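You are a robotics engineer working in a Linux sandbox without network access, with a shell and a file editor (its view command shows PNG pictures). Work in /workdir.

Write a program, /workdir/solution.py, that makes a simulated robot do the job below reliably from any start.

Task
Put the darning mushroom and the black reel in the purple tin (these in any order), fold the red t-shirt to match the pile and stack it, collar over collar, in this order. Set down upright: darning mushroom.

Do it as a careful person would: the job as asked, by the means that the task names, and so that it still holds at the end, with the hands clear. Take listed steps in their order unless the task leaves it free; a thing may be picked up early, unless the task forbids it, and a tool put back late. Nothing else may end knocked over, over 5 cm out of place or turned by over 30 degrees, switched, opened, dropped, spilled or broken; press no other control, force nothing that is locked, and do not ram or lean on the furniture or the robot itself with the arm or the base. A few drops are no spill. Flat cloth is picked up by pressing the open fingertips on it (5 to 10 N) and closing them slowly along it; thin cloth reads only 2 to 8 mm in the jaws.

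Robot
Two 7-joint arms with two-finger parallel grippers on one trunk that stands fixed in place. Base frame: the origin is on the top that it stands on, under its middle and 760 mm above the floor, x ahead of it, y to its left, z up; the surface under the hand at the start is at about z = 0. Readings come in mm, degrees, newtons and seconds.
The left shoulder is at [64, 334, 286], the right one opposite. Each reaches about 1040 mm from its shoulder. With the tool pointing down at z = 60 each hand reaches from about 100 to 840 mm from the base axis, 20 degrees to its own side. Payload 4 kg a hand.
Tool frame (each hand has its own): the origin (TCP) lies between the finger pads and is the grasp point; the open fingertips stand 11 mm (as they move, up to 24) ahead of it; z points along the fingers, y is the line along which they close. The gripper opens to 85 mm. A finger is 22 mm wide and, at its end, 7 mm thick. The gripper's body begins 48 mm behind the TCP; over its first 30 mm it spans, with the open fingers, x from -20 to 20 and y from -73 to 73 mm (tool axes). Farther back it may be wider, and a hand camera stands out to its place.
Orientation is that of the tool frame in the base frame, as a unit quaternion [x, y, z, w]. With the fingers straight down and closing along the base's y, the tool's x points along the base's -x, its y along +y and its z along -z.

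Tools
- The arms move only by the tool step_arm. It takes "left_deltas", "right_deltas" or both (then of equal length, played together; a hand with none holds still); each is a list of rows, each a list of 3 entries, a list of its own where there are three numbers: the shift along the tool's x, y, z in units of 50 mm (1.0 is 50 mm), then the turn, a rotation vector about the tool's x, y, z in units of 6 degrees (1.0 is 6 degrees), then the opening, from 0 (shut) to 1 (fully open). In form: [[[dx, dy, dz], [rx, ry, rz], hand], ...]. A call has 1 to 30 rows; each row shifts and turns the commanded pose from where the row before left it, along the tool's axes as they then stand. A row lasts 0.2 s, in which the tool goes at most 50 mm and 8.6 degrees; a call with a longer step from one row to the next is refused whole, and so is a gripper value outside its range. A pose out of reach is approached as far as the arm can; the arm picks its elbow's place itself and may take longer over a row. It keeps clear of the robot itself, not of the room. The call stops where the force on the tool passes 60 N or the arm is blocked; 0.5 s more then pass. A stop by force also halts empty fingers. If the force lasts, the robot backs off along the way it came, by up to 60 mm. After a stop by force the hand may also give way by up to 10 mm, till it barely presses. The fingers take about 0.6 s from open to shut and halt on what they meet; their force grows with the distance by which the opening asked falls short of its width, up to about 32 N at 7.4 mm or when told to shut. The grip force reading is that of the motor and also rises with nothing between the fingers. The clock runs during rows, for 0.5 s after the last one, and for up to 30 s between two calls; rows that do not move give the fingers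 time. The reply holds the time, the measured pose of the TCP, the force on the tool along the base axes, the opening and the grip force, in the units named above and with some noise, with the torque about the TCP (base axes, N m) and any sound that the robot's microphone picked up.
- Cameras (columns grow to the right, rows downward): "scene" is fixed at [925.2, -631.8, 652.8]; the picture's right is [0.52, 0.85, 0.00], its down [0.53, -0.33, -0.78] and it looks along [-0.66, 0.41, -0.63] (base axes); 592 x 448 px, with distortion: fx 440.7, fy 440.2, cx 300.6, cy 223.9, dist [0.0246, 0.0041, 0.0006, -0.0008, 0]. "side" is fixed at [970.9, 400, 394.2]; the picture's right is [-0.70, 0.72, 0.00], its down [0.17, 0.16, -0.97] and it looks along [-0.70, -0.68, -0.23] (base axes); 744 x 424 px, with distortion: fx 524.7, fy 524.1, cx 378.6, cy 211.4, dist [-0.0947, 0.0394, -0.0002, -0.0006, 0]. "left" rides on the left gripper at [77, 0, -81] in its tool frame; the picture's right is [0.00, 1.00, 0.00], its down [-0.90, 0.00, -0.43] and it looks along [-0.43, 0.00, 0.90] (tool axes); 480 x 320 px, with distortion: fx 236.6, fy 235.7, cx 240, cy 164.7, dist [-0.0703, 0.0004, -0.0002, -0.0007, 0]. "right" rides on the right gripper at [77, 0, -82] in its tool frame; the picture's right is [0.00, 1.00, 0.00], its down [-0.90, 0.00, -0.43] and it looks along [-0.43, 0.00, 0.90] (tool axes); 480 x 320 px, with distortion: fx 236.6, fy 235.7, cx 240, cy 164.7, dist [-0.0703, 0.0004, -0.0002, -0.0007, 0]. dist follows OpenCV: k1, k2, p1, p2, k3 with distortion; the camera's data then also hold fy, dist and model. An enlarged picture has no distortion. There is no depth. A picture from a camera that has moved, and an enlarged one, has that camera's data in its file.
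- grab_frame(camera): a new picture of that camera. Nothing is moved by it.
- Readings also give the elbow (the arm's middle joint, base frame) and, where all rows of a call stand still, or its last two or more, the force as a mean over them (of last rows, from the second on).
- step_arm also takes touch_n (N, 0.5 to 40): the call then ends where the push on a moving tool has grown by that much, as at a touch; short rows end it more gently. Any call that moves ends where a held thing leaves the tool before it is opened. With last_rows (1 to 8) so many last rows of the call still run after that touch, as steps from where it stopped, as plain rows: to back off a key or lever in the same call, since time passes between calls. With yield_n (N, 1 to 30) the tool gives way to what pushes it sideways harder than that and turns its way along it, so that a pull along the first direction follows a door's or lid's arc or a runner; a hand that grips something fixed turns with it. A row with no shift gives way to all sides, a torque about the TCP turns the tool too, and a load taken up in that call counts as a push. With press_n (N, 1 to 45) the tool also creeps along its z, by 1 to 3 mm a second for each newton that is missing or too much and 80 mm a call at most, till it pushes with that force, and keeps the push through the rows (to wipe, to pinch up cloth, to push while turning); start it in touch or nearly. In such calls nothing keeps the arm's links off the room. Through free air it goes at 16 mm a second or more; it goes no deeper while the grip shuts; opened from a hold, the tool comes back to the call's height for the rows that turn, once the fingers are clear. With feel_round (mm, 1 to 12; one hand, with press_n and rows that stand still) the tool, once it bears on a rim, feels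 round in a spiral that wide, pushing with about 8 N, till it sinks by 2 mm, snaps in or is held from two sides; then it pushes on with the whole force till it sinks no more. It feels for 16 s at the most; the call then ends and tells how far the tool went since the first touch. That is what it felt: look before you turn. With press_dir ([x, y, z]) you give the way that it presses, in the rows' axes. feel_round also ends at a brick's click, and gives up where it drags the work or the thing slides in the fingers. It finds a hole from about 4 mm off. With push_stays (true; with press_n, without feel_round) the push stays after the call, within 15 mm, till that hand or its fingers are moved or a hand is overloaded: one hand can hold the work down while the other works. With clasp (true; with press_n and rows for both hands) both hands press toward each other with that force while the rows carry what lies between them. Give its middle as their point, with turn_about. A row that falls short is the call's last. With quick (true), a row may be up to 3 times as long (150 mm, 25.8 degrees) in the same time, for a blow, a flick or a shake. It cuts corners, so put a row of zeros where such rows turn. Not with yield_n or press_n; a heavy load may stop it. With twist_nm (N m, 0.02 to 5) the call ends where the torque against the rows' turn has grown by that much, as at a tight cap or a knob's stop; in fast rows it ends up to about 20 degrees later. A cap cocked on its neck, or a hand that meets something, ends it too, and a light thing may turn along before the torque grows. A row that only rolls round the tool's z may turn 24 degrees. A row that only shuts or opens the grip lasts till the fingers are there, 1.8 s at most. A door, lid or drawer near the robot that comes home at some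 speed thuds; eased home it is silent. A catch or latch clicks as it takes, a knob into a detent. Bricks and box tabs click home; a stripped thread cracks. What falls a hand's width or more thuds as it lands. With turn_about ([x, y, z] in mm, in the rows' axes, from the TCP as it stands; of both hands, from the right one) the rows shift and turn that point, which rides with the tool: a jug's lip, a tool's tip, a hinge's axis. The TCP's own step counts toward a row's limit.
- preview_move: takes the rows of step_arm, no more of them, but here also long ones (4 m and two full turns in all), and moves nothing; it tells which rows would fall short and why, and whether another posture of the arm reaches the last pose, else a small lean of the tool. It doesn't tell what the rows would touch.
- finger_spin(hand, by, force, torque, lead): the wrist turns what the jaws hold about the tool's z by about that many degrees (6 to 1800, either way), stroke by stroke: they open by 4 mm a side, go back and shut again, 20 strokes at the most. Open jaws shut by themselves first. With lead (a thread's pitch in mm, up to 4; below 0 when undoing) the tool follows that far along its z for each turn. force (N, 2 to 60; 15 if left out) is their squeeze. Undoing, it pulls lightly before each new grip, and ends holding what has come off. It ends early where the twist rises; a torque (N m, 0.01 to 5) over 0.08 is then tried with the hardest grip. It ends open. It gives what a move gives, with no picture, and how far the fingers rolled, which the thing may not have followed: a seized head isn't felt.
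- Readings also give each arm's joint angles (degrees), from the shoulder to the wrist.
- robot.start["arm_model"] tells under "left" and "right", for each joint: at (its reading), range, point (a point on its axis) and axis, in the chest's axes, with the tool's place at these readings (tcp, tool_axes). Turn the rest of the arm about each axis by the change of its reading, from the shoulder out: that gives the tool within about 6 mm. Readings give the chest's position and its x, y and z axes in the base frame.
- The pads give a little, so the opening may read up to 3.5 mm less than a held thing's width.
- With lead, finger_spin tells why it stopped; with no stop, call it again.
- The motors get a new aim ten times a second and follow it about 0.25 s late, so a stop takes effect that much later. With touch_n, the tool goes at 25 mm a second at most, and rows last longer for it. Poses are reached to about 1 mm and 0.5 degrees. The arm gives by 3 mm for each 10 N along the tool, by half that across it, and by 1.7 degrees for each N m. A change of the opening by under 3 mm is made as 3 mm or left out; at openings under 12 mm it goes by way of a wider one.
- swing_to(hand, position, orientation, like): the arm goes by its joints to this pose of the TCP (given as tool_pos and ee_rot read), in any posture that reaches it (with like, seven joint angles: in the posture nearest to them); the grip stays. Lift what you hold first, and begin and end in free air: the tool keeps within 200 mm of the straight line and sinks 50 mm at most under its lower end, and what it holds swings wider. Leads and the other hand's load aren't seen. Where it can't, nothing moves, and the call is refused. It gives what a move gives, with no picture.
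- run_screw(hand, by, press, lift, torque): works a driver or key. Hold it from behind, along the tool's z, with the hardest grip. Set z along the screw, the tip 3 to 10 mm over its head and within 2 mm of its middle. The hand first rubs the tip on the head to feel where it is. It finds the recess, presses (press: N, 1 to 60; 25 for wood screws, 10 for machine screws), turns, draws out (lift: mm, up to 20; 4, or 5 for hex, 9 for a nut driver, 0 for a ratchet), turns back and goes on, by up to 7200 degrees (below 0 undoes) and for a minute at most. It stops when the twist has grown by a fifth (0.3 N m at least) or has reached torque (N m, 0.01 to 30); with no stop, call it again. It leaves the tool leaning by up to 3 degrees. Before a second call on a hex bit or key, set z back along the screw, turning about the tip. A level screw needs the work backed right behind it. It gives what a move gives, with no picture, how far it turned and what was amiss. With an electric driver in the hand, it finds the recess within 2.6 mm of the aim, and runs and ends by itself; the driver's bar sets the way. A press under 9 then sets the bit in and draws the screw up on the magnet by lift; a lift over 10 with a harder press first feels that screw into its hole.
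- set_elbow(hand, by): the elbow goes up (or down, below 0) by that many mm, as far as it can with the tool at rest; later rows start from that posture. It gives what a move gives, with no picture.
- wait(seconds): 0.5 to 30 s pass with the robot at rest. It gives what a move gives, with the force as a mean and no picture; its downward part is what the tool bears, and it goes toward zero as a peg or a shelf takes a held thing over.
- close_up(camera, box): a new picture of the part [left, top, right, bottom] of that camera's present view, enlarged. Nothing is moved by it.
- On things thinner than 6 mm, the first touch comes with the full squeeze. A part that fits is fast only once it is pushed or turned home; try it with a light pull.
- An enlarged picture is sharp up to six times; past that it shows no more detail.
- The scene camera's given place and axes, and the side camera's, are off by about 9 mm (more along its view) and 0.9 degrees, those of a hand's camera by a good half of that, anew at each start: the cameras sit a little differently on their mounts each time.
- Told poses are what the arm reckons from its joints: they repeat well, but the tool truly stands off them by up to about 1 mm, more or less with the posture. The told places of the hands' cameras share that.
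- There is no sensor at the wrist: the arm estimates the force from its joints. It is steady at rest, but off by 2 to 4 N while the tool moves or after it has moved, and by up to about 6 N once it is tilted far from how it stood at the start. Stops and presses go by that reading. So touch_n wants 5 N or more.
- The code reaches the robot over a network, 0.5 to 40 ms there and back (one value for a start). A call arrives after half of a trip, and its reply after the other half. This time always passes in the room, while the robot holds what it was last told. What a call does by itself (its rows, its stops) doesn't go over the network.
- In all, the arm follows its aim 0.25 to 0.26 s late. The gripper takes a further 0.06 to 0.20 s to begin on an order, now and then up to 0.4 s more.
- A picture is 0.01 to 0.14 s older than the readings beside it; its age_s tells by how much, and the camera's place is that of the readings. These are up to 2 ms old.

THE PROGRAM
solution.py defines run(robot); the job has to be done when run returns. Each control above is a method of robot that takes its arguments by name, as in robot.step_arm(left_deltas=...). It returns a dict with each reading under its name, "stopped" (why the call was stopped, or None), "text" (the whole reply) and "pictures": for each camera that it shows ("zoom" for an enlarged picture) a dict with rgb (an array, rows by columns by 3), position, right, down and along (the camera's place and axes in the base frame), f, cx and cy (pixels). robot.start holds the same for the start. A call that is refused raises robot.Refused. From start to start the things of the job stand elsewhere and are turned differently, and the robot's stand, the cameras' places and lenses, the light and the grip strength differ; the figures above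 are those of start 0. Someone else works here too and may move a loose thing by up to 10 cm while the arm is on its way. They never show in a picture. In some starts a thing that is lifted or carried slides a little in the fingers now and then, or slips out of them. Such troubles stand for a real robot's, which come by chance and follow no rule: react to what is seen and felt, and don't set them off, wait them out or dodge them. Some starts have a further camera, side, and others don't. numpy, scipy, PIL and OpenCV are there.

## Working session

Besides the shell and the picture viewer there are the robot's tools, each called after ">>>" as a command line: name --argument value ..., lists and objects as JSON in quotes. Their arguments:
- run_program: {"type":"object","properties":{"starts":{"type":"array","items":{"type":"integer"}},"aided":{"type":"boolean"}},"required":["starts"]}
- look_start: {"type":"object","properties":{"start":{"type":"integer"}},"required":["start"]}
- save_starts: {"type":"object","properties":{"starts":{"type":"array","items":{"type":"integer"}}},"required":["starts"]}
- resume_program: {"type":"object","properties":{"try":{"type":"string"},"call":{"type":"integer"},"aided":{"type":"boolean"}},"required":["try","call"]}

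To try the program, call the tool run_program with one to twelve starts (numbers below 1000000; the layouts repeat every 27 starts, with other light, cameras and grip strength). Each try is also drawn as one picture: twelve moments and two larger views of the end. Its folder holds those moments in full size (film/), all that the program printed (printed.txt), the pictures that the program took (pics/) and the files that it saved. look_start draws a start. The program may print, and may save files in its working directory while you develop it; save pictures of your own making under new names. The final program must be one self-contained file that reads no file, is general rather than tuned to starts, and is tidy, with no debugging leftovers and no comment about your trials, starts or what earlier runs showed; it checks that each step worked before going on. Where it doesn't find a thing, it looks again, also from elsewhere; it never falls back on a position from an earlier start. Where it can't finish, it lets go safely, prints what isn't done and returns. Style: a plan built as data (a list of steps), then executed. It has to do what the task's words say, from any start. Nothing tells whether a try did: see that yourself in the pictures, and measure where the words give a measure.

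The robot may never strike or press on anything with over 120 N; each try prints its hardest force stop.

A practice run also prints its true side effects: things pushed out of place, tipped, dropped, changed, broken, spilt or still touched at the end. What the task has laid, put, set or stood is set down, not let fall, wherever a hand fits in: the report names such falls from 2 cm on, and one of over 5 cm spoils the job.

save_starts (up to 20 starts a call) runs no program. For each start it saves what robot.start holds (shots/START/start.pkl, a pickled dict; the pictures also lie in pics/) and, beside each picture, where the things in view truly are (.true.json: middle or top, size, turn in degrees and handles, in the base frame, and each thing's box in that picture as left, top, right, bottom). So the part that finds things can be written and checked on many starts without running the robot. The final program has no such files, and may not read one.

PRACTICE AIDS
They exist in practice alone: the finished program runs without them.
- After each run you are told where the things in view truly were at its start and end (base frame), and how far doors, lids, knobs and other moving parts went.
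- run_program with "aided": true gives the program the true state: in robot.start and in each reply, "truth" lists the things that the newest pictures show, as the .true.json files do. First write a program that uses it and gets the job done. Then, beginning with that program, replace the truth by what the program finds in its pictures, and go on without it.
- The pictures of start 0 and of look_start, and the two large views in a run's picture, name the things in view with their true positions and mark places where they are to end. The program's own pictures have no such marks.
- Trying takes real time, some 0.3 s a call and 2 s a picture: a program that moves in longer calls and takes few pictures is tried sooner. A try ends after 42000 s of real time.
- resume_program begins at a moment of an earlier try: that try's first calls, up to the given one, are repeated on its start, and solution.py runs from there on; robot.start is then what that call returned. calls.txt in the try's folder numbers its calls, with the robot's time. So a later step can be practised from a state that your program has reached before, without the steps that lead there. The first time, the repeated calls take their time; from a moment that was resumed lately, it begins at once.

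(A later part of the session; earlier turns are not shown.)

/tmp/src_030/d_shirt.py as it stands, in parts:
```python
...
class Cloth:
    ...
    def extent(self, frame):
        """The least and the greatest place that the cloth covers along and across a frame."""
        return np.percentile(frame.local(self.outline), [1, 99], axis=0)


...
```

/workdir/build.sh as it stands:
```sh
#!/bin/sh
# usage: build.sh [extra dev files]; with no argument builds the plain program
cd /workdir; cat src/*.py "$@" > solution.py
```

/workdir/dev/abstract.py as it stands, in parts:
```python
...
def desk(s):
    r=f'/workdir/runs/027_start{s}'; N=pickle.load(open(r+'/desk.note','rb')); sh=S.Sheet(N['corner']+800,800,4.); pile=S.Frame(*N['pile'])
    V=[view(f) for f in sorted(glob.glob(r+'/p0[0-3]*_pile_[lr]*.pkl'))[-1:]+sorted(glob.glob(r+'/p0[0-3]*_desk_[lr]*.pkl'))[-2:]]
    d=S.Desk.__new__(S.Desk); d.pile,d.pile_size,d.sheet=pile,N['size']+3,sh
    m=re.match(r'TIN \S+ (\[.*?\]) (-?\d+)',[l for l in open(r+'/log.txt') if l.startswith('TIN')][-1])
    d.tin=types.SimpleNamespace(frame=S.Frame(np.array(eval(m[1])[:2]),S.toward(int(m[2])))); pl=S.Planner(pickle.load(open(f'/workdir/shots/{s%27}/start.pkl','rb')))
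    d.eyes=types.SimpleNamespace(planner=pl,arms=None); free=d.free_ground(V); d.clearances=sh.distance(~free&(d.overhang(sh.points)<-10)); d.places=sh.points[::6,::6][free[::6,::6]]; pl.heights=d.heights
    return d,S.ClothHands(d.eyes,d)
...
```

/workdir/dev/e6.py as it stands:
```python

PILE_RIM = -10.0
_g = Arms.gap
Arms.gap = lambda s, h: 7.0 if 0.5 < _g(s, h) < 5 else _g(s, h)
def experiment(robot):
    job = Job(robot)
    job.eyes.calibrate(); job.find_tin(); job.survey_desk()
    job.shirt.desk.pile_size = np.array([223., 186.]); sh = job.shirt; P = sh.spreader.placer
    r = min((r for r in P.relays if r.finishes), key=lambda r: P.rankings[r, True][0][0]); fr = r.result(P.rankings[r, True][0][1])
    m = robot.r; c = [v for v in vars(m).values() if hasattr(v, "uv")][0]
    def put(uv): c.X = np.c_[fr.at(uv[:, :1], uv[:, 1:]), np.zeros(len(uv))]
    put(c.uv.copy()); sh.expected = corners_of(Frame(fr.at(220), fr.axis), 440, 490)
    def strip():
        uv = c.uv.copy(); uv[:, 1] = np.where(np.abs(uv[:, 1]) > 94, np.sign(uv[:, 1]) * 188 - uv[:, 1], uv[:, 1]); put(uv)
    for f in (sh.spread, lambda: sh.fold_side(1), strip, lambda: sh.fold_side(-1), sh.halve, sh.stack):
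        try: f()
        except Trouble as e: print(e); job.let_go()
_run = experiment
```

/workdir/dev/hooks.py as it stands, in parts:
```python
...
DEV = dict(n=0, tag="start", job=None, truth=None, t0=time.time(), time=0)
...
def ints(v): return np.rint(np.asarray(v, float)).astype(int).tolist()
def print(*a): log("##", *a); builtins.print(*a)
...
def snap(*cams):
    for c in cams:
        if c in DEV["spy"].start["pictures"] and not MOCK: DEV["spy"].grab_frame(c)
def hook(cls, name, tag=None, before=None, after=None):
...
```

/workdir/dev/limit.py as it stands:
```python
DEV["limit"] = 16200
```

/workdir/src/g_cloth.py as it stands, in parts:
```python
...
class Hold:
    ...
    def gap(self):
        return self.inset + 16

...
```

```bash
cd /workdir; cat src/g_cloth.py src/i_fold.py
```

```text
# ---------------------------------------------------------------- handling cloth

INSET, THIN, PINCH_HOVER, IN_TURN, MOST_PITCH = 24.0, 2.0, 70.0, 2.5, 15.0
LEANS = np.arange(-54.0, 55, 6)


def heel(lean):
    """How far the middle of a leaning fingertip lies beside its lower corner."""
    return 10 * np.cos(np.radians(lean)) * np.clip(lean / 11, -1, 1)


def rise(lean):
    """How far the middle of a leaning fingertip lies above its lower corner."""
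    return 10 * np.abs(np.sin(np.radians(lean)))


@dataclass
class Hold:
    """A pinch at an edge: the inner finger comes down on the spot and the outer one sweeps the edge up to it."""
    spot: np.ndarray
    inward: np.ndarray
    ground: float = 0.0
    thickness: float = THIN
    leeway: float = 35.0
    inset: float = INSET
    least_gap: float = HELD_GAP

    @property
    def gap(self):
        return self.inset + 16

    def variants(self):
        """The hold itself and turned about its spot, each with a cost."""
        return [(2.0 * abs(way), replace(self, inward=toward(heading(self.inward) + way * self.leeway)))
                for way in (0, 1, -1)]

    def aim(self, yaw):
        side = left_of(self.inward)
        tilts = LEANS[:, None] * side + np.degrees(np.arcsin(self.thickness / self.gap)) * self.inward
        height = (self.ground - 0.5 + self.thickness / 2 + rise(LEANS)
                  - (FINGERTIP - finger_length(self.gap)) * np.cos(np.radians(LEANS)))
        place = self.spot - self.gap / 2 * self.inward + heel(LEANS)[:, None] * side
        return Aim(np.c_[place, height], yaw, self.gap, tilts=tilts)

    def heights(self, pose):
        """How high the inner and the outer fingertip stand."""
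        axes, half = axes_of(pose), max(pose[GAP], self.thickness) / 2
        way = np.sign(axes[:2, 1] @ self.inward)
        corners = np.array([[(x, side * (half + y), finger_length(2 * half)) for x in (-11, 11) for y in (0, 7)]
                            for side in (way, -way)])
        return tcp_of(pose)[2] + (corners @ axes[2]).min(1)

    def seated(self, pose, heights):
        """The pose pitched and raised so that its fingertips stand at these heights, the inner one at any rate."""
        pose = pose.copy()
        for _ in range(4):
            pitch, misses = pose[TILT] @ self.inward, heights - self.heights(pose)
            wanted = pitch + np.degrees((misses[0] - misses[1]) / (max(pose[GAP], self.thickness) + 7))
            pose[TILT] += (np.clip(wanted, 0, MOST_PITCH) - pitch) * self.inward
        return moved(pose, up=heights[0] - self.heights(pose)[0])

    def closing(self, pose, share):
        """The pose part way through shutting on the inner finger, with both fingertips kept down."""
        return self.seated(moved(pose, share * (self.gap / 2 - 2) * self.inward, gap=(1 - share) * self.gap),
                           self.heights(pose))


def landing_aim(point, yaw):
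    """An aim for letting go, with no finger lower than the point and little lean along the closing line."""
    ahead, sideways = (grid.ravel()[:, None] for grid in np.meshgrid(LEANS, np.arange(-24.0, 25, 8)))
    return Aim(point + (rise(ahead) + 1.5 * rise(sideways)) * [0, 0, 1], yaw,
               tilts=ahead * toward(yaw) + sideways * toward(yaw + 90), extra=(sideways[:, 0] / 12) ** 2)


@dataclass
class Move:
    """Pinch, carry along a course of ({hand: point}, turn), and let go with a stroke that lays the edge flat.

    A hand that changes its lean twists the cloth in it; `steadiness` is the weight given to avoiding that.
    `steer` is told how far from their holds the hands have pinched, and yields courses with the stages to run.
    """
    holds: dict
    course: list
    stroke: np.ndarray
    outcome: np.ndarray = None
    span: float = 0.0
    cost: float = 0.0
    relay: object = None
    steadiness: float = 0.0
    steer: object = None
    yaws: dict = None
    pinches: list = None
    path: list = None

    def key(self):
        return id(self.course), self.steadiness, tuple(self.yaws.values())

    def relaxed(self, price=0.0):
        """The move with less weight on steady hands."""
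        return replace(self, steadiness=self.steadiness / 4, cost=self.cost + price)


def laying_profile(depth, run_up):
    """Places along and above the ground through which cloth of that depth is lowered so that it trails."""
    return ((depth + 75 + run_up, depth + 36), (depth - 25 + 0.9 * run_up, depth - 20),
            (0.6 * depth + 0.2 * run_up, 0.6 * depth), (50, 48), (0, 10))


def laying_course(holds, span, frame, side, depth, run_up, level=0.0):
    """Lifts the cloth till it hangs, and lowers it while moving, so that it trails along the frame's axis."""
    spots, profile = {hand: hold.spot for hand, hold in holds.items()}, laying_profile(depth, run_up)
    across = {hand: side * span / 2 * (1 if hand == "left" else -1) for hand in holds}
    if len(holds) == 2:
        turn = wrap(heading(side * left_of(frame.axis)) - heading(spots["left"] - spots["right"]))
    else:
        turn = wrap(heading(frame.axis) - heading(*(hold.inward for hold in holds.values())))
    course = [({hand: np.r_[frame.at(along, across[hand]), level + height] for hand in holds}, turn)
              for along, height in profile]
    middle, top = np.mean(list(spots.values()), 0), frame.at(profile[0][0])
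    lift = Frame(middle + 0.3 * (top - middle), toward(heading(side * left_of(frame.axis)) - 0.7 * turn))
    height = depth + level + 30 if level else 0.85 * depth
    return [({hand: np.r_[lift.at(side * across[hand]), height] for hand in holds}, 0.3 * turn)] + course


def folding_course(spots, landings):
    """Arcs over which the held edges turn over from these spots to their landing points."""
    course = []
    for angle in np.radians([35, 70, 110, 145, 180]):
        share, points = (1 - np.cos(angle)) / 2, {}
        for hand, spot in spots.items():
            start = np.r_[spot, 4]
            way = landings[hand] - start
            points[hand] = start + share * way + [0, 0, (6 + 0.35 * norm(way)) * np.sin(angle)]
        course.append((points, 0.0))
    return course


def hovering(hands, poses, up=PINCH_HOVER):
    """The poses with these hands raised."""
    return {hand: moved(pose, up=up * (hand in hands)) for hand, pose in poses.items()}


class ClothHands:
    """Plans and makes moves with cloth in one hand or both."""

    def __init__(self, eyes, desk):
        self.eyes, self.arms, self.planner, self.desk = eyes, eyes.arms, eyes.planner, desk
        self.thicknesses, self.missed, self.pinched, self.moves_made = [], [], {}, 0

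    def grips(self, hand, hold):
        """The best few ways for a hand to take this hold, with its camera on either side.

        Each is its whole cost, the part of it that is not due to the arm's posture, the hold and the yaw.
        """
        grips, bearing = [], self.planner.bearing(hand, hold.spot)
        for side in (90, -90):
            options = []
            for cost, variant in hold.variants():
                yaw = bearing + wrap(heading(variant.inward) + side - bearing)
                cost += self.desk.hazard(hold.spot - (hold.gap + 4) * variant.inward, hold.ground)
                options.append((cost + self.planner.fit({hand: variant.aim(yaw)})[1], cost, variant, yaw))
            grips += sorted(options, key=lambda option: option[0])[:2]
        grips.sort(key=lambda grip: grip[0])
        return [grip for grip in grips if grip[0] < grips[0][0] + 4 * FEASIBLE]

    def stage(self, move, points, turn, last):
        """Poses for one stage of a course, with the hands turned as far as they can, and the cost."""
        aims, extra = {}, 0.0
        pinches = {hand: poses[hand] for hands, poses in move.pinches for hand in hands}
        for hand, point in points.items():
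            bearing, wanted = self.planner.bearing(hand, point), move.yaws[hand] + turn
            yaw = np.clip(wanted, bearing - 130, bearing + 130)
            extra += (yaw - wanted) ** 2 * ((len(points) - 0.97) / 625 + move.steadiness)
            extra += self.desk.hazard(point[:2] + np.outer((0, last), move.stroke), point[2]).max()
            lean = 0.0 if move.span else lean_of(pinches[hand])
            point = point + np.r_[heel(lean) * toward(yaw), 0 if last else rise(lean)]
            aim = Aim(point, yaw)
            if last:
                before, after = (landing_aim(point + share * np.r_[move.stroke, 0], yaw) for share in (0, 1))
                costs = [self.planner.options(hand, landing)[1] for landing in (before, after)]
                aim = replace(before, extra=before.extra + (costs[1] - costs[0]).clip(0))
            aims[hand] = aim.steadied(pinches[hand], move.steadiness)
        poses, cost = self.planner.fit(aims)
        return poses, cost + extra

    def trace(self, move, bound=np.inf):
        """Poses along a move's course and their worst cost; gives up once that passes the bound."""
        path, worst = [], 0.0
        for points, turn in reversed(move.course):
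            if worst < bound:
                poses, cost = self.stage(move, points, turn, not path)
                path, worst = [poses] + path, max(worst, cost)
        return path, worst

    def pinch_aim(self, move, hand):
        """The aim for a hold, which favours the leans that the hand can still have where it lets go."""
        aim, (points, turn) = move.holds[hand].aim(move.yaws[hand]), move.course[-1]
        landing = landing_aim(points[hand], move.yaws[hand] + turn)
        changes = aim.leans()[:, None] - landing.leans()
        costs = (self.planner.options(hand, landing)[1] + move.steadiness * changes ** 2).min(1)
        return replace(aim, extra=costs - costs.min())

    def pinches(self, move):
        """The cost and the list of (hands, poses) for taking the holds at once or, where it is tight, in turn."""
        holds, aims = move.holds, {hand: self.pinch_aim(move, hand) for hand in move.holds}
        poses, cost = self.planner.fit(aims)
        options = [(cost, [(list(holds), poses)])]
        for one, two in itertools.permutations(holds, 2) if cost > IN_TURN + 1 else ():
            waiting = Aim(np.r_[holds[two].spot, holds[two].ground + PINCH_HOVER + 20], move.yaws[two], holds[two].gap)
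            first, first_cost = self.planner.fit({one: aims[one], two: waiting})
            place = first[one][:2] + holds[one].gap / 2 * holds[one].inward
            holding = Aim(np.r_[place, holds[one].ground + 26], move.yaws[one])
            second, cost = self.planner.fit({two: aims[two], one: holding.steadied(first[one], move.steadiness / 4)})
            options.append((IN_TURN + first_cost + cost, [([one], first), ([two], second)]))
        return min(options, key=lambda option: option[0])

    def plan(self, move, bound, barred):
        """The move with the cheapest hand poses filled in, or None if it costs more than the bound."""
        best = None
        base = move.cost + 8 * sum(norm(hold.spot - spot) < 30 for hold in move.holds.values() for spot in self.missed)
        for grips in itertools.product(*(self.grips(hand, hold) for hand, hold in move.holds.items())):
            alone, turning, holds, yaws = (dict(zip(move.holds, values)) for values in zip(*grips))
            option = replace(move, holds=holds, yaws=yaws)
            if base + sum(alone.values()) < bound and option.key() not in barred:
                cost, option.pinches = self.pinches(option)
                cost += base + sum(turning.values())
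                option.path, worst = self.trace(option, bound - cost)
                if cost + worst < bound:
                    bound = option.cost = cost + worst
                    best = option
        return best

    def choose(self, moves, limit=3 * FEASIBLE, barred=()):
        """The cheapest of these moves, or None if all of them cost more than the limit."""
        best = None
        for move in sorted(moves, key=lambda move: move.cost):
            bound = best.cost if best else limit
            if move.cost < bound:
                best = self.plan(move, bound, barred) or best
        return best

    def get_ready(self, move):
        """Brings the hands over the holds; tells whether the arms can make the whole move from there."""
        way = [poses for hands, pinch in move.pinches for poses in (hovering(hands, pinch), pinch)] + move.path
        try:
            self.arms.travel(way[0], way[1:])
        except Shortfall:
            return False
        return self.arms.can_follow(way[1:2] + self.planner.ease({**self.arms.pose, **way[1]}, way[2:]))

    def make(self, moves, cloth, limit):
        """Makes the cheapest of these moves that the arms can follow, and gives it; None if there is none."""
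        moves, barred = list(moves), []
        moves += [move.relaxed(FEASIBLE) for move in moves if move.steadiness]
        while len(barred) < 6:
            move = self.choose(moves, limit, barred)
            if move is None:
                break
            if self.get_ready(move):
                self.perform(move, cloth)
                return move
            barred.append(move.key())
        return None

    def find_edge(self, hands, edge, z, reach):
        """How far an edge lies from these points, by a close look from the hands; None if it is not within reach."""
        sheet = Sheet(edge.mean(0), np.ptp(edge, axis=0).max() / 2 + reach + 40, 1.0)
        pictures = [self.eyes.view(hand).from_above(sheet, z) for hand in hands]
        red = opened(np.all([is_red(rgb) | ~seen for rgb, seen in pictures], 0), 1)
        unseen = np.all([~seen for _, seen in pictures], 0)
        nearest = ndimage.distance_transform_edt(unseen, return_distances=False, return_indices=True)
        distance = sheet.distance(red[tuple(nearest)])
        shifts = np.array(list(itertools.product(np.arange(-reach, reach + 1), repeat=2)))
        misfit = np.abs(sheet.read(distance, edge + shifts[:, None])).clip(0, 10).mean(1)
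        return shifts[(misfit + 1.9 * norm(shifts) / reach).argmin()] if misfit.min() < 8.5 else None

    def correction(self, hand, hold, cloth):
        """How far a hold lies from where it was seen before."""
        distances = norm(cloth.outline - (hold.spot - hold.inset * hold.inward))
        shift = self.find_edge([hand], cloth.outline[distances < max(38, distances.min() + 10)], hold.ground + 6, 24.0)
        if shift is None:
            self.missed.append(hold.spot)
            raise Trouble("the cloth is not where it was seen")
        return shift

    def check_holds(self, hands):
        if not set(hands) <= set(self.arms.holding()):
            raise Trouble("the cloth is not in the fingers")

    def press_on(self, holds, poses, force):
        """Touches down with the inner fingers and then with the outer ones; gives poses in which both press.

        An outer finger that comes down beside the pile stays high enough to pass over its top.
        """
< truncated lines 295-339 >
...s.pose["right"][:2]) - (0 if slack else 10)

    def narrowed(self, move, span):
        """The path for a held line of another length, with the change shared as suits the arms best."""
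        options = []
        for share in (0.5, 0.0, 1.0):
            course = []
            for points, turn in move.course:
                change = unit(points["right"] - points["left"]) * (move.span - span)
                course.append(({"left": points["left"] + share * change,
                                "right": points["right"] - (1 - share) * change}, turn))
            path, cost = self.trace(replace(move, course=course))
            options.append((cost + abs(share - 0.5) * abs(move.span - span) / 20, path))
        return min(options, key=lambda option: option[0])[1]

    def perform(self, move, cloth):
        arms, places = self.arms, {}
        for hands, poses in move.pinches:
            if places:
                holding = {hand: np.r_[place, poses[hand][2:]] for hand, place in places.items()}
                arms.carry([hovering(hands, {**poses, **holding})])
            self.pinch({hand: move.holds[hand] for hand in hands}, poses, cloth)
            places.update({hand: arms.pose[hand][:2] for hand in hands})
        self.thicknesses, self.missed = [arms.gap(hand) for hand in move.holds], []
        self.pinched = dict(arms.pose)
        self.moves_made += 1
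        if move.steer:
            for course, stages in move.steer(np.array([places[hand] - move.holds[hand].spot for hand in HANDS])):
                arms.carry(self.trace(replace(move, course=course))[0][stages])
        else:
            arms.carry(self.narrowed(move, self.stretch(move.span)) if move.span else move.path)
        self.check_holds(move.holds)
        self.let_go(move.holds, move.stroke)

    def let_go(self, hands, stroke):
        """Opens the jaws, tips the standing edge over with one finger and presses it down."""
        steps = ((0, 0, 18), (0, 0, 30), (0, 1, 30), (0.1, 4, 30), (0.4, 6, 30), (0.72, 2, 30), (0.95, -5, 30),
                 (1, -9, 30), (1, -9, 30), (1, 20, 30), (1, 66, 30))
        with suppress(Shortfall):
            self.arms.move(*({hand: moved(self.arms.pose[hand], share * stroke, up, gap) for hand in hands}
                             for share, up, gap in steps))


# ---------------------------------------------------------------- folding and stacking

SHOULDER_HOLD, SHOULDER_INSET, STACK_INSET, PAST_HEM, HALF_CREASE = 66.0, 52.0, 68.0, 8.0, 201.0
LAY_LEAD, FRONT_SEAM, ONE_HAND_SLACK, SETTLING_ROWS = 11.0, 0.06, 9.0, 4

# Where along the shirt a side crease is gauged, and how much cloth a fold needs to spare there.
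CREASE_GAUGES, FOLD_SLACKS = (70.0, 320.0), (1.0, 13.0)

# How far the shirt may be pulled along before it is halved, lest it end too near the robot, and at what price.
PULLS = ((120.0, 5.0), (0.0, 0.0), (60.0, 3.0), (180.0, 7.0))


def halving_move(frame, edges, hem, pull, drift=0.0):
    """Pulls the shirt along by its shoulders, met at these places of the frame, and turns them over past the hem."""
    holds = {hand: Hold(frame.at(along - SHOULDER_INSET, across), -frame.axis, 0, 4, 12, SHOULDER_INSET, 3.0)
             for hand, (along, across) in zip(HANDS, edges)}
    spots = [{hand: hold.spot + share * pull * frame.axis for hand, hold in holds.items()} for share in (0.1, 1)]
    pulling = [({hand: np.r_[spot, 22] for hand, spot in stage.items()}, 0.0) for stage in spots if pull]
    top, foot = frame.at(np.mean(edges, 0)[0] - SHOULDER_INSET + pull), frame.at(hem + pull) + drift
    axis = unit(top - foot)
    upper, lower = Frame(top, axis), Frame(foot + (SHOULDER_INSET - PAST_HEM) * axis, axis)
    landings = {hand: np.r_[lower.at(*upper.local(spot) * [-1, 1]), 24] for hand, spot in spots[1].items()}
    return Move(holds, pulling + folding_course(spots[1], landings), -(SHOULDER_INSET + 6) * axis, steadiness=0.008)


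def stack_move(frame, edges, collar, crease, desk):
    """Lifts the folded shirt by its shoulders and its hem and lays it on the pile, the crease first."""
    holds, pile, middle = {}, desk.pile, (collar + crease) / 2
    for hand, (along, across) in zip(HANDS, edges):
        holds[hand] = Hold(frame.at(along + STACK_INSET, across), frame.axis, desk.level(frame.at(middle)),
                           7, 12, STACK_INSET, 7.2)
    along, across = np.mean(edges, 0) + [STACK_INSET, 0]
    line = Frame(pile.at(along - middle - LAY_LEAD, across), pile.axis)
    course = laying_course(holds, edges[0][1] - edges[1][1] + 8, line, 1, crease - along, 30, PILE_TOP + 10)
    for (points, _), hanging in zip(course, (1, 1, 1, 1, 0.5, 0)):
        for hand, edge in zip(HANDS, edges):
            points[hand] += (edge[0] + STACK_INSET - along) * np.r_[(1 - hanging) * pile.axis, -hanging]
    return Move(holds, course, -(STACK_INSET + 6) * pile.axis, corners_of(pile, *desk.pile_size), steadiness=0.008)


class Shirt:
    """Spreads, folds and stacks the red t-shirt; its frame runs from the middle of the hem to the collar."""

    def __init__(self, eyes, desk, deadline):
        self.eyes, self.desk, self.hands, self.deadline = eyes, desk, ClothHands(eyes, desk), deadline
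        self.spreader = Spreader(self)
        self.expected = ring(desk.shirt_place, 140)
        self.frame = self.hand = self.view = None

    def moves_left(self):
        return (self.deadline - time.time()) / MOVE_TIME

    def look(self, z=5.0):
        z += self.desk.level(self.expected.mean(0))
        self.hand, self.view, *shape = self.eyes.inspect(is_red, z, 0.2 * SHIRT_AREA, self.expected)
        cloth = Cloth(*shape)
        self.expected = evenly(cloth.outline, 14)
        return cloth

    def shows_front(self, frame, z=5.0):
        collar = at_level(corners_of(Frame(frame.at(NAPE[0] - 45), frame.axis), 170, 200), z)
        if not self.view.shows(at_level(ring(frame.at(NAPE[0] - 40), 55), z)):
            self.hand, self.view = self.eyes.overlook(collar, (440, 520))
        close = self.eyes.close_up(self.hand, self.view, collar)
        return neckline(close, Frame(frame.at(NAPE[0]), frame.axis), z, is_red) > FRONT_SEAM

    def handle(self, moves, cloth, limit):
        if self.moves_left() < 1:
            raise Trouble("the time is up")
        try:
            move = self.hands.make(moves, cloth, limit)
        except Trouble:
            self.bring_down()
            raise
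        if move and move.outcome is not None:
            self.expected = move.outcome
        return move

    def bring_down(self):
        """Brings cloth that a mishap has left hanging back to where two hands took it, or lays it out with one."""
        arms, planner = self.eyes.arms, self.eyes.planner
        high = [hand for hand in arms.holding() if arms.pose[hand][2] > 170]
        if len(high) == 2:
            arms.carry([hovering(HANDS, self.hands.pinched)])
        elif high:
            hand, frame = high[0], self.spreader.placer.line_frames(high[0])[0][1]
            points = [np.r_[frame.at(along), height] for along, height in laying_profile(LINE_SHAPE[:, 0].max(), 0)]
            path = [planner.fit({hand: Aim(point, planner.bearing(hand, point))})[0] for point in points]
            self.expected = np.array([frame.at(*place) for place in LINE_SHAPE])
            arms.travel(path[0], path[1:])
            arms.carry(path[1:])

    def spread(self):
        self.frame = self.spreader.spread()

    def creases(self, cloth, side):
        """How far from the middle this side is to be creased, given how wide the other side has come out."""
        half = self.desk.pile_size[1] / 2 - 5
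        along, across = (self.frame.local(cloth.outline) * [1, -side]).T
        others = np.array([np.median(across[(np.abs(along - u) < 50) & (across > 0)]) for u in CREASE_GAUGES])
        return half + np.where(others < half + 35, (half - others).clip(-7, 10), 0)

    def flap_holds(self, cloth, side, creases, allowance):
        """Holds on what lies beyond the side crease: the sleeve and the hem's corner, or else the farthest bulge."""
        along, across = (self.frame.local(cloth.outline) * [1, side]).T
        beyond = across - np.interp(along, CREASE_GAUGES, creases)

        def hold(u):
            edge = across[np.abs(along - u) < 7].max()
            return Hold(self.frame.at(u, side * (edge - INSET + 2)), -side * left_of(self.frame.axis))

        bulges = beyond - 12 * (along > SLEEVE_ROOT)
        if bulges.max() < allowance:
            return []
        corner = (across - along).argmax()
        sleeve = np.where(along > SLEEVE_ROOT, across - 0.2 * np.abs(along - 325), 0).argmax()
        if beyond[corner] > 25 and beyond[sleeve] > 25:
            return [hold(along[sleeve]), hold(along[corner] + 15)]
        farthest = along[bulges > bulges.max() - 4]
        return [hold(max(np.median(farthest), along[corner] + 15))]

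    def flap_move(self, holds, creases):
        """Turns the holds over the crease; a sleeve lands higher, as it comes to lie on more cloth."""
        landings = {}
        for hand, hold in holds.items():
            along, across = self.frame.local(hold.spot)
            crease = np.interp(along, CREASE_GAUGES, creases + FOLD_SLACKS)
            crease -= ONE_HAND_SLACK * (len(holds) == 1 and along < SLEEVE_ROOT)
            place = self.frame.at(along, np.sign(across) * (crease - max(abs(across) - crease, 16)))
            landings[hand] = np.r_[place, 23 if along > SLEEVE_ROOT else 15]
        stroke = STROKE * next(iter(holds.values())).inward
        spots = {hand: hold.spot for hand, hold in holds.items()}
        return Move(holds, folding_course(spots, landings), stroke, steadiness=0.002)

    def check_length(self, cloth):
        (hem, _), (top, _) = cloth.extent(self.frame)
        if abs(hem - 10) > 40 or abs(top - NECK[0] + 5) > 35:
            raise Untidy("the shirt has shifted")

    def fold_side(self, side):
        for allowance in (22, 22, 24, 30, 36):
            cloth = self.look()
            self.check_length(cloth)
            creases = self.creases(cloth, side)
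            holds = self.flap_holds(cloth, side, creases, allowance)
            if not holds:
                return
            both = [self.flap_move(dict(zip(HANDS, order)), creases) for order in itertools.permutations(holds, 2)]
            single = [self.flap_move({hand: holds[0]}, creases) for hand in HANDS]
            if not (self.handle(both, cloth, 2.5 * FEASIBLE) or self.handle(single, cloth, 6 * FEASIBLE)):
                raise Untidy("a side of the shirt lies out of reach")
        raise Untidy("a side of the shirt does not stay folded in")

    def leeway(self):
        """How far an edge or a size may be off; more is put up with once it is too late to start anew."""
        return 24.0 if self.moves_left() > 9 else 40.0

    def folded(self, cloth, length):
        """Sets the frame on the folded shirt's middle line; gives its lower and upper end, if it is square."""
        inner = cloth.sheet.distance(opened(cloth.mask, 10)) < 1
        box = rectangle(cloth.sheet, inner)[0]
        axis = toward(heading(self.frame.axis) + wrap(heading(box.axis) - heading(self.frame.axis), 90))
        self.frame = Frame(box.origin - axis * self.frame.local(box.origin)[0], axis)
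        least, most = cloth.extent(self.frame)
        size = most - least
        if (np.abs(size - [length, self.desk.pile_size[1]]) > self.leeway() * np.array([length / 229, 1])).any():
            raise Untidy("the folded shirt is not of the pile's size")
        if cloth.sheet.area(cloth.mask) < 0.84 * size.prod():
            raise Untidy("the folded shirt is not square")
        return least[0], most[0]

    def shoulder_edges(self, cloth, end):
        """Where the left and the right pinch meet the shoulders, at the frame's upper (1) or lower (-1) end."""
        along, across = (self.frame.local(cloth.points) * [end, 1]).T
        neck = np.percentile(across[along > along.max() - 16], [2, 98]).mean().clip(-9, 9)
        places = neck + SHOULDER_HOLD, neck - SHOULDER_HOLD
        return np.array([(end * along[np.abs(across - place) < 6].max(), place) for place in places])

    def as_held(self, edges, offsets):
        """The edges made as uneven as the two pinches came out, so that the hands carry the shirt without skew."""
        return edges + np.outer((offsets - offsets.mean(0)) @ self.frame.axis, [1, 0])

    def turn_down(self, cloth):
        """Turns the shoulders down onto the hem, which is looked for again on the way since a pull makes it drift."""
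        hem, pull = self.folded(cloth, NECK[0] - 10)[0], self.spreader.placer.ending(self.frame)[1]
        edges, plan = self.shoulder_edges(cloth, 1), partial(halving_move, self.frame, hem=hem, pull=pull)
        end = cloth.outline[self.frame.local(cloth.outline)[:, 0] < hem + 70] + pull * self.frame.axis

        def steer(offsets):
            held = self.as_held(edges, offsets)
            yield plan(held).course, slice(-2)
            drift = self.hands.find_edge(HANDS, end, 8, 10 + pull / 3)
            yield plan(held, drift=0.0 if drift is None else drift).course, slice(-2, None)

        if not self.handle([replace(plan(edges), steer=steer)], cloth, 6 * FEASIBLE):
            raise Untidy("the shoulders lie out of reach")
        self.expected = corners_of(Frame(self.frame.at(hem + pull + 95), self.frame.axis), *self.desk.pile_size)

    def halve(self):
        cloth = self.look(8)
        if np.ptp(cloth.extent(self.frame)[:, 0]) > 0.75 * NECK[0]:
            self.turn_down(cloth)
            cloth = self.look(12)
        self.folded(cloth, self.desk.pile_size[0])

    def stack(self):
        if not self.desk.level(self.expected.mean(0)):
            self.desk.find_pile(corners_of(self.desk.pile, *self.desk.pile_size))
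            self.put_on_pile(self.look(12))
        self.frame, half = self.desk.pile, self.desk.pile_size / 2
        for attempt in range(3):
            cloth = self.look(10)
            if np.abs(cloth.extent(self.desk.pile) - [-half, half]).max() < self.leeway() + 4:
                self.folded(cloth, self.desk.pile_size[0])
                return
            if attempt < 2:
                self.put_on_pile(cloth)
        raise Untidy("the shirt does not lie square on the pile")

    def put_on_pile(self, cloth):
        collar, crease = self.folded(cloth, self.desk.pile_size[0])
        edges = self.shoulder_edges(cloth, -1)
        plan = partial(stack_move, self.frame, collar=collar, crease=crease, desk=self.desk)

        def steer(offsets):
            course = plan(self.as_held(edges, offsets)).course
            yield course, slice(1)
            yield course, slice(1, 2)
            self.eyes.arms.shift(HANDS, rows=SETTLING_ROWS)
            yield course, slice(2, None)

        if not self.handle([replace(plan(edges), steer=steer)], cloth, 6 * FEASIBLE):
            raise Untidy("the folded shirt cannot be carried to the pile")
```

```bash
cd /workdir; sed -n 288,342p src/g_cloth.py; cat src/j_job.py; sed -n 1,30p src/h_spread.py
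```

```text
            raise Trouble("the cloth is not in the fingers")

    def press_on(self, holds, poses, force):
        """Touches down with the inner fingers and then with the outer ones; gives poses in which both press.

        An outer finger that comes down beside the pile stays high enough to pass over its top.
        """
        arms, steep, inner, pressed = self.arms, {}, {}, {}
        arms.come_down({hand: hold.seated(poses[hand], np.full(2, hold.ground - 2)) for hand, hold in holds.items()})
        for hand, hold in holds.items():
            inner[hand] = hold.heights(arms.now(hand))[0]
            outer = max(hold.ground, inner[hand] - hold.thickness - 5)
            steep[hand] = hold.seated(poses[hand], np.array([inner[hand] + 3, outer]))
        arms.move(hovering(steep, steep, 2), hovering(steep, steep, -3.5), rows=2)
        for hand, hold in holds.items():
            outer = max(hold.heights(arms.now(hand))[1], hold.ground or -np.inf)
            pressed[hand] = hold.seated(poses[hand], np.array([inner[hand], outer]) - GIVE * force)
        return pressed

    def pinch(self, holds, poses, cloth):
        """Presses the open fingertips on the cloth and closes them along it; a hand with too little tries again."""
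        arms = self.arms
        poses = {hand: moved(poses[hand], self.correction(hand, hold, cloth)) for hand, hold in holds.items()}
        arms.move(hovering(poses, poses, 55), hovering(poses, poses, 32))
        for force, enough in ((10, 1.0), (14, 1.0), (18, 0.5)):
            pressed = self.press_on({hand: holds[hand] for hand in poses}, poses, force)
            shares = np.linspace(0, 1, 1 + int(max(hold.gap for hold in holds.values()) / 5))
            arms.move(*({hand: holds[hand].closing(pose, share) for hand, pose in pressed.items()} for share in shares))
            poses = {hand: moved(pose, 5 * holds[hand].inward) for hand, pose in poses.items()
                     if arms.gap(hand) < max(HELD_GAP, enough * holds[hand].least_gap)}
            if not poses:
                return
            arms.shift(poses, gap=18)
            arms.move(hovering(poses, poses, 14), rows=2)
        self.missed += [holds[hand].spot for hand in poses]
        raise Trouble("the cloth does not come into the fingers")

    def stretch(self, span):
        """Raises the two holds and draws them apart to this span, or till the cloth is taut; gives the span."""
        arms = self.arms
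        height = max(pose[2] for pose in arms.pose.values()) + 80
        arms.carry([self.planner.fit({hand: Aim(np.r_[pose[:2], height], pose[YAW], liked=pose[TILT])
                                      for hand, pose in arms.pose.items()})[0]])
        line = arms.pose["left"][:2] - arms.pose["right"][:2]
        if span < norm(line) + 6:
            return norm(line)
        widening = unit(line) * (span - norm(line)) / 2
        slack = arms.move(self.planner.fit({
            hand: Aim(pose[:3] + np.r_[widening * way, 0], pose[YAW], liked=pose[TILT])
            for (hand, pose), way in zip(arms.pose.items(), (1, -1))})[0], step=5, touch_n=5)
        self.check_holds(HANDS)
        return norm(arms.pose["left"][:2] - arms.pose["right"][:2]) - (0 if slack else 10)

    def narrowed(self, move, span):
        """The path for a held line of another length, with the change shared as suits the arms best."""
# ---------------------------------------------------------------- the job

class Job:
    """The robot's parts, and what has been found of the things."""

    def __init__(self, robot):
        self.deadline = time.time() + TIME_ALLOWED
        self.arms = Arms(robot, Planner(robot.start))
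        self.eyes = Eyes(robot, self.arms)
        self.tin = self.shirt = None

    def find_tin(self):
        self.tin = Tin(self.eyes)

    def survey_desk(self):
        desk = Desk(self.eyes, self.tin)
        self.arms.planner.heights = desk.heights
        self.shirt = Shirt(self.eyes, desk, self.deadline)

    def let_go(self):
        """Lowers whatever the hands may hold till they touch, opens them and raises them."""
        arms, holding = self.arms, self.arms.holding()
        with suppress(Trouble):
            if holding:
                arms.carry([{hand: moved(arms.pose[hand], up=min(0, 90 - arms.pose[hand][2])) for hand in holding}])
                arms.move({hand: moved(arms.pose[hand], up=min(0, 15 - arms.pose[hand][2])) for hand in holding},
                          step=5, touch_n=6)
        for hand in HANDS:
            with suppress(Trouble):
                if arms.pose[hand][GAP] < 40:
                    arms.shift([hand], gap=42)
                if arms.pose[hand][2] < 110:
                    arms.shift([hand], up=110 - arms.pose[hand][2])


@dataclass
class Step:
    """A part of the job; the plan goes on without one that is not needed by those after it."""
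    name: str
    action: object
    tries: int = 5
    needed: bool = True


SPREAD = Step("spread the shirt face down", lambda job: job.shirt.spread(), 8)
PLAN = [
    Step("calibrate the hand cameras", lambda job: job.eyes.calibrate()),
    Step("find the tin", lambda job: job.find_tin()),
    Step("stand the darning mushroom in the tin", lambda job: job.tin.stow(MUSHROOM), needed=False),
    Step("stand the black reel in the tin", lambda job: job.tin.stow(REEL), needed=False),
    Step("survey the desk", lambda job: job.survey_desk()),
    SPREAD,
    Step("fold in the shirt's left side", lambda job: job.shirt.fold_side(1)),
    Step("fold in the shirt's right side", lambda job: job.shirt.fold_side(-1)),
    Step("fold the shirt's upper half down", lambda job: job.shirt.halve()),
    Step("stack the shirt on the pile", lambda job: job.shirt.stack()),
    Step("see that the darning mushroom still stands in the tin", lambda job: job.tin.stow(MUSHROOM), 2, False),
    Step("see that the black reel still stands in the tin", lambda job: job.tin.stow(REEL), 2, False),
]


def run(robot):
    job, index, failures, undone = Job(robot), 0, [0] * len(PLAN), []
    while index < len(PLAN):
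        step = PLAN[index]
        try:
            step.action(job)
            index += 1
        except (Trouble, robot.Refused) as trouble:
            print(f"{step.name}: {trouble}")
            job.let_go()
            failures[index] += 1
            if failures[index] < step.tries:
                index = PLAN.index(SPREAD) if isinstance(trouble, Untidy) else index
            else:
                end = len(PLAN) if step.needed else index + 1
                undone, index = undone + [left.name for left in PLAN[index:end]], end
    print("not done: " + "; ".join(undone) if undone else "all steps are done")
# ---------------------------------------------------------------- spreading the shirt

FURTHER_MOVE, PLEATS, STROKE, RUN_UP = 9.0, 24.0, 34.0, 100.0
MOST_RELAYS = 12

# The real time that the job may take, and about how much of it one move with the cloth takes, in seconds.
TIME_ALLOWED, MOVE_TIME = 40500.0, 950.0
RELAY_PAIRS = [(a, b) for a, b in itertools.permutations(CORNERS, 2) if a[0] == b[0] or a[1] == b[1]]

# The ground that the laid cloth covers, behind and beside the held line.
LINE_SHAPE = mirrored([(-30, 0), (120, 55), (250, 70), (390, 70), (505, 30)])
LONG_SHAPE = mirrored([(-15, 0), (-15, 120), (0, 255), (110, 240), (220, 200), (330, 155), (330, 0)])
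DEEP_SHAPE = mirrored([(-20, 60), (-10, 170), (120, 200), (250, 235), (350, 220), (430, 170), (430, 0)])
FLAT_SHAPE = np.r_[PATTERN, mirrored([(0, 50), (0, 105), (85, 158), (170, 158)])]


def corner_grip(corner, pair):
    """The way from a corner of a held pair to its pinch, and the pinch's inward direction, in the shirt's frame."""
    name, side = corner
    if name == "cuff":
        return INSET * CORNER_INWARD[corner], CORNER_INWARD[corner]
    if pair[0][0] == pair[1][0]:
        return np.array([INSET, -18.0 * side]), np.array([1.0, 0.0])
    return np.array([18.0, -INSET * side]), np.array([0.0, -side])


def spots_of(pair, face):
    """Where two corners are pinched, in the frame of a shirt that lies face down (1) or face up (-1)."""
    return [(CORNERS[corner] + corner_grip(corner, pair)[0]) * [1, face] for corner in pair]
```

```bash
cd /workdir; sed -n 195,385p src/b_arms.py; nproc; free -g; df -h /workdir | tail -1
```

```text
            count = 2 + int(max(max(norm(d[:3]) / 110, abs(d[YAW]) / 45) for d in change.values()))
            for share in np.arange(1, count) / count:
                midway = {hand: start[hand] + share * d for hand, d in change.items()}
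                way.append(self.fit({h: Aim(p[:3], p[YAW], p[GAP], p[TILT]) for h, p in midway.items()}, start)[0])
            way.append(end)
            start = {**start, **end}
        return way

    def rests(self, hand, gap):
        """Raised poses ahead of a hand's own shoulder."""
        return [self.fit({hand: Aim(np.r_[self.shoulder[hand][:2] + radius * toward(angle), 420], angle, gap)})[0][hand]
                for angle in np.arange(-45.0, 46, 15) for radius in (380, 500)]

    def aside(self, hand, pose, others, sight=None):
        """The nearest pose that keeps a hand from the other arm's poses and from a camera's lines of sight."""
        poses = [self.raised(hand, pose)] + self.rests(hand, pose[GAP])
        balls = np.array([self.balls(hand, rest) for rest in poses])
        cost = norm(np.array(poses)[:, :3] - pose[:3]) / 500
        cost += 4 * np.max([self.clash(balls, self.balls(other_hand(hand), other), 80) for other in others], 0)
        if sight is not None:
            room = norm(balls[:, :, None] - sight) - RADII[:, None]
            cost += over(35 - room.min((1, 2)), 20)
        return poses[cost.argmin()]

    def routes(self, start, goal):
        """Lists of (hand, pose) that take the hands to the goal one at a time, those with most room first."""
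        def crowding(legs):
            poses, worst = dict(start), 0.0
            for hand, pose in legs:
                other = self.balls(other_hand(hand), poses[other_hand(hand)])
                sweep = np.array([self.balls(hand, midway) for midway in np.linspace(poses[hand], pose, 6)[1:]])
                worst, poses[hand] = max(worst, self.clash(sweep, other).max()), pose
            return worst + 2 * len(legs)

        routes = [[(hand, goal[hand]) for hand in order] for order in itertools.permutations(goal)]
        for hand in goal:
            other = other_hand(hand)
            rests = self.rests(other, start[other][GAP])
            rest = self.aside(other, rests[len(rests) // 2], [start[hand], goal[hand]])
            routes.append([(other, rest), (hand, goal[hand]), (other, goal.get(other, start[other]))])
        return sorted(routes, key=crowding)


class Arms:
    """Moves the hands through poses and tells when they do not get there."""

    def __init__(self, robot, planner):
        self.robot, self.planner, self.reply = robot, planner, robot.start
        self.pose = {}
        self.accept_measured()

    def measured(self, hand, near_yaw=None):
        axes = Rotation.from_quat(self.reply[hand + "_ee_rot"]).as_matrix()
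        point = self.reply[hand + "_tool_pos"] + FINGERTIP * axes[:, 2]
        tilt = unit(axes[:2, 2]) * np.degrees(np.arccos(np.clip(-axes[2, 2], -1, 1)))
        yaw = -heading(axes[:, 0] @ tool_axes(0, tilt)[0])
        near_yaw = self.planner.bearing(hand, point) if near_yaw is None else near_yaw
        return np.r_[point, near_yaw + wrap(yaw - near_yaw), tilt, self.gap(hand)]

    def accept_measured(self):
        for hand in HANDS:
            old = self.pose.get(hand)
            pose = self.measured(hand, None if old is None else old[YAW])
            self.pose[hand] = pose if old is None else moved(pose, gap=old[GAP])

    def gap(self, hand):
        return float(self.reply[hand + "_finger_gap"])

    def holding(self):
        return [hand for hand in HANDS if self.pose[hand][GAP] == 0 and self.gap(hand) >= HELD_GAP]

    def force(self, hand):
        return np.array(self.reply[hand + "_ft_force"], float)

    def now(self, hand):
        return moved(self.measured(hand, self.pose[hand][YAW]), gap=self.pose[hand][GAP])

    def commanded(self, hand):
        """The pose last sent, or the measured one if the hand is farther off than its load explains."""
        shift, turn = self.row(self.pose[hand], self.now(hand))
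        astray = max(norm(shift), 1.5 * norm(turn)) > 2.5 + 0.4 * norm(self.force(hand))
        return self.now(hand) if astray else self.pose[hand]

    @staticmethod
    def row(before, after):
        axes = axes_of(before)
        return ((tcp_of(after) - tcp_of(before)) @ axes,
                Rotation.from_matrix(axes.T @ axes_of(after)).as_rotvec(degrees=True))

    def travel(self, goal, later=(), sight=None):
        """Goes through free air; a hand with no goal makes room for this and the later poses of the other."""
        if len(goal) == 1:
            (hand, pose), = goal.items()
            idle = other_hand(hand)
            rest = self.planner.aside(idle, self.pose[idle], [pose] + [poses[hand] for poses in later], sight)
            goal = goal if np.allclose(rest, self.pose[idle]) else {**goal, idle: rest}
        low = {hand: self.planner.raised(hand, self.pose[hand]) for hand in HANDS if self.pose[hand][2] < 140}
        if low:
            with suppress(Shortfall):
                self.move(low)
        for legs in self.planner.routes(self.pose, {hand: self.planner.raised(hand, goal[hand]) for hand in goal}):
            if all(self.swing(hand, pose) or self.slide(hand, pose) for hand, pose in legs):
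                break
        else:
            raise Shortfall("there is no free way for the arms")
        if not all(np.allclose(pose, self.pose[hand]) for hand, pose in goal.items()):
            self.move(goal)

    def swing(self, hand, pose):
        """Takes a hand to a pose by its joints; tells whether the arm found a way."""
        try:
            self.reply = self.robot.swing_to(
                hand=hand, position=tcp_of(pose).tolist(), like=list(map(float, self.planner.joints(hand, pose))),
                orientation=Rotation.from_matrix(axes_of(pose)).as_quat().tolist())
        except self.robot.Refused:
            return False
        self.pose[hand] = moved(pose, gap=self.pose[hand][GAP])
        if self.reply["stopped"]:
            self.accept_measured()
            raise Trouble(self.reply["stopped"])
        return True

    def slide(self, hand, pose):
        """Takes a hand to a pose in a straight line, if nothing of the robot is in the way; tells whether it did."""
        way = self.planner.ease(self.pose, [{hand: pose}])
        return self.can_follow(way) and self.move(*way)

    def can_follow(self, waypoints):
        """Whether the arms, as they now stand, would get through these waypoints with a slight shortfall at most."""
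        track = [waypoints[k] for k in np.unique(np.linspace(0, len(waypoints) - 1, 30).round().astype(int))]
        try:
            text = self.robot.preview_move(**self.deltas(track, limited=False))["text"]
        except self.robot.Refused:
            return True
        shortfalls = re.findall(r"row ([\d, ]+)\(.*?short by ([\d.]+) mm and ([\d.]+) degrees", text)
        return all(rows.count(",") < 3 and float(mm) < 12 and float(degrees) < 10 for rows, mm, degrees in shortfalls)

    def carry(self, waypoints, step=40.0):
        self.move(*self.planner.ease(self.pose, waypoints), step=step)

    def come_down(self, poses):
        """Lowers the hands slowly to these poses, or till they bear on something."""
        if not self.move(poses, step=5, touch_n=10) and len(poses) > 1:
            for hand in [hand for hand in poses if self.force(hand)[2] < 6]:
                self.move({hand: poses[hand]}, step=5, touch_n=10)

    def shift(self, hands, by=(0.0, 0.0), up=0.0, gap=None, **options):
        return self.move({hand: moved(self.pose[hand], by, up, gap) for hand in hands}, **options)

    def rows(self, start, end, step, least):
        """Poses from start to end, so close together that each is one row."""
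        count = least
        while True:
            leg = [{h: start[h] + (end[h] - start[h]) * k / count for h in start} for k in range(count + 1)]
            steps = [self.row(a[h], b[h]) for a, b in zip(leg, leg[1:]) for h in start]
            excess = max(max(norm(shift) / step, norm(turn) / 8.2) for shift, turn in steps)
            if excess <= 1:
                return leg[1:]
            count = max(count + 1, int(count * excess))

    def move(self, *waypoints, step=46.0, rows=1, **options):
        """Runs through waypoints ({hand: pose}); returns False if a touch that was asked for ended it."""
        hands = [hand for hand in HANDS if any(hand in waypoint for waypoint in waypoints)]
        track = [{hand: self.pose[hand] for hand in hands}]
        for waypoint in waypoints:
            track += self.rows(track[-1], {**track[-1], **waypoint}, step, rows)
        for part in np.array_split(np.array(track[1:]), -(-(len(track) - 1) // 30)):
            self.reply = self.robot.step_arm(**self.deltas(part), **options)
            self.pose.update(part[-1])
            if self.reply["stopped"]:
                self.accept_measured()
                if "touch_n" in options:
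                    return False
                raise Trouble(self.reply["stopped"])
            if max(norm(self.now(hand)[:3] - self.pose[hand][:3]) for hand in hands) > 25:
                self.accept_measured()
                raise Shortfall("a hand did not reach its pose")
        return True

    def deltas(self, track, limited=True):
        """The rows of a call that leads through these poses."""
        deltas = {}
        for hand in track[0]:
            poses = [self.commanded(hand)] + [poses[hand] for poses in track]
            deltas[hand + "_deltas"] = [
                [list(shift / max(50.0, limited * norm(shift) * 1.004)),
                 list(turn / max(6.0, limited * norm(turn) / 1.425)), float(np.clip(after[GAP] / OPEN, 0, 1))]
                for (shift, turn), after in zip(map(self.row, poses, poses[1:]), poses[1:])]
        return deltas


2
               total        used        free      shared  buff/cache   available
Mem:               3           0           3           0           0           3
Swap:              0           0           0
/dev/vda        252G  8.8G   73G  11% /
```

```bash
cd /workdir; sed -i 's/7.0 if 0.5/8.0 if 0.5/' dev/e6.py
cat >> dev/hooks.py <<'EOF'

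BRIEF = []
hook(Shirt, "put_on_pile", before=lambda s, c: DEV.update(stacking=True), after=lambda r, s, c: DEV.update(stacking=False))
hook(Job, "let_go", before=lambda job: DEV.update(stacking=False))
hook(Arms, "carry", after=lambda r, arms, *a, **k: DEV.get("stacking") and snap("scene", "side"))
hook(ClothHands, "pinch", after=lambda r, s, holds, poses, c: DEV.get("stacking") and BRIEF.append("g" + "/".join(str(s.arms.gap(h)) for h in holds)))
hook(Shirt, "folded", before=lambda s, c, length: s.frame is s.desk.pile and BRIEF.append("ext" + str(ints(c.extent(s.desk.pile))).replace(" ", "")))
hook(Shirt, "spread", after=lambda r, s: BRIEF.append(f"spread@{s.hands.moves_made}"))
_run2 = run
def run(robot):
    _run2(robot)
    builtins.print("BRIEF", " ".join(BRIEF), "moves", DEV["job"].shirt and DEV["job"].shirt.hands.moves_made, "wall", round(time.time() - DEV["t0"]))
EOF
grep -n "moves_left\|MOVE_TIME\|TIME_ALLOWED" src/*.py
./build.sh dev/hooks.py dev/e6.py; time python3 dev/mock.py 2 2>&1 | tail -15 | cut -c1-250; ls mock | head
```

```text
src/h_spread.py:7:TIME_ALLOWED, MOVE_TIME = 40500.0, 950.0
src/h_spread.py:264:        return 0.9 + 0.1 * min(self.doubts, 5) + 0.8 * (self.shirt.moves_left() < 8)
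src/h_spread.py:276:        while self.shirt.moves_left() > 3:
src/i_fold.py:50:    def moves_left(self):
src/i_fold.py:51:        return (self.deadline - time.time()) / MOVE_TIME
src/i_fold.py:68:        if self.moves_left() < 1:
src/i_fold.py:156:        return 24.0 if self.moves_left() > 9 else 40.0
src/j_job.py:7:        self.deadline = time.time() + TIME_ALLOWED
the folded shirt is not of the pile's size
BRIEF spread@0 g8.0 g8.0 ext[[-49,-91],[111,92]] moves 3 wall 219
sim 128 calls 67 wall 218 {'short': 0, 'near': np.float64(146.20104086196528)}
m_start0
m_start1
m_start11
m_start2
res
real	3m39.884s
user	3m33.958s
sys	0m0.723s
```

```bash
cd /workdir; awk 'length>120' src/*.py; rm -rf keep/src_031; cp -r src keep/src_031; cp dev/hooks.py keep/hooks_031.py
./build.sh; cp solution.py keep/plain_031.py
printf 'DEV["limit"] = 14500\nTIME_ALLOWED, MOVE_TIME = 13500.0, 120.0\n' > dev/limit.py; ./build.sh dev/hooks.py dev/limit.py; python3 -c "import solution"; tail -3 solution.py; sync
```

```text
    builtins.print("BRIEF", " ".join(BRIEF), "moves", DEV["job"].shirt and DEV["job"].shirt.hands.moves_made, "wall", round(time.time() - DEV["t0"]))
DEV["limit"] = 14500
TIME_ALLOWED, MOVE_TIME = 13500.0, 120.0
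```

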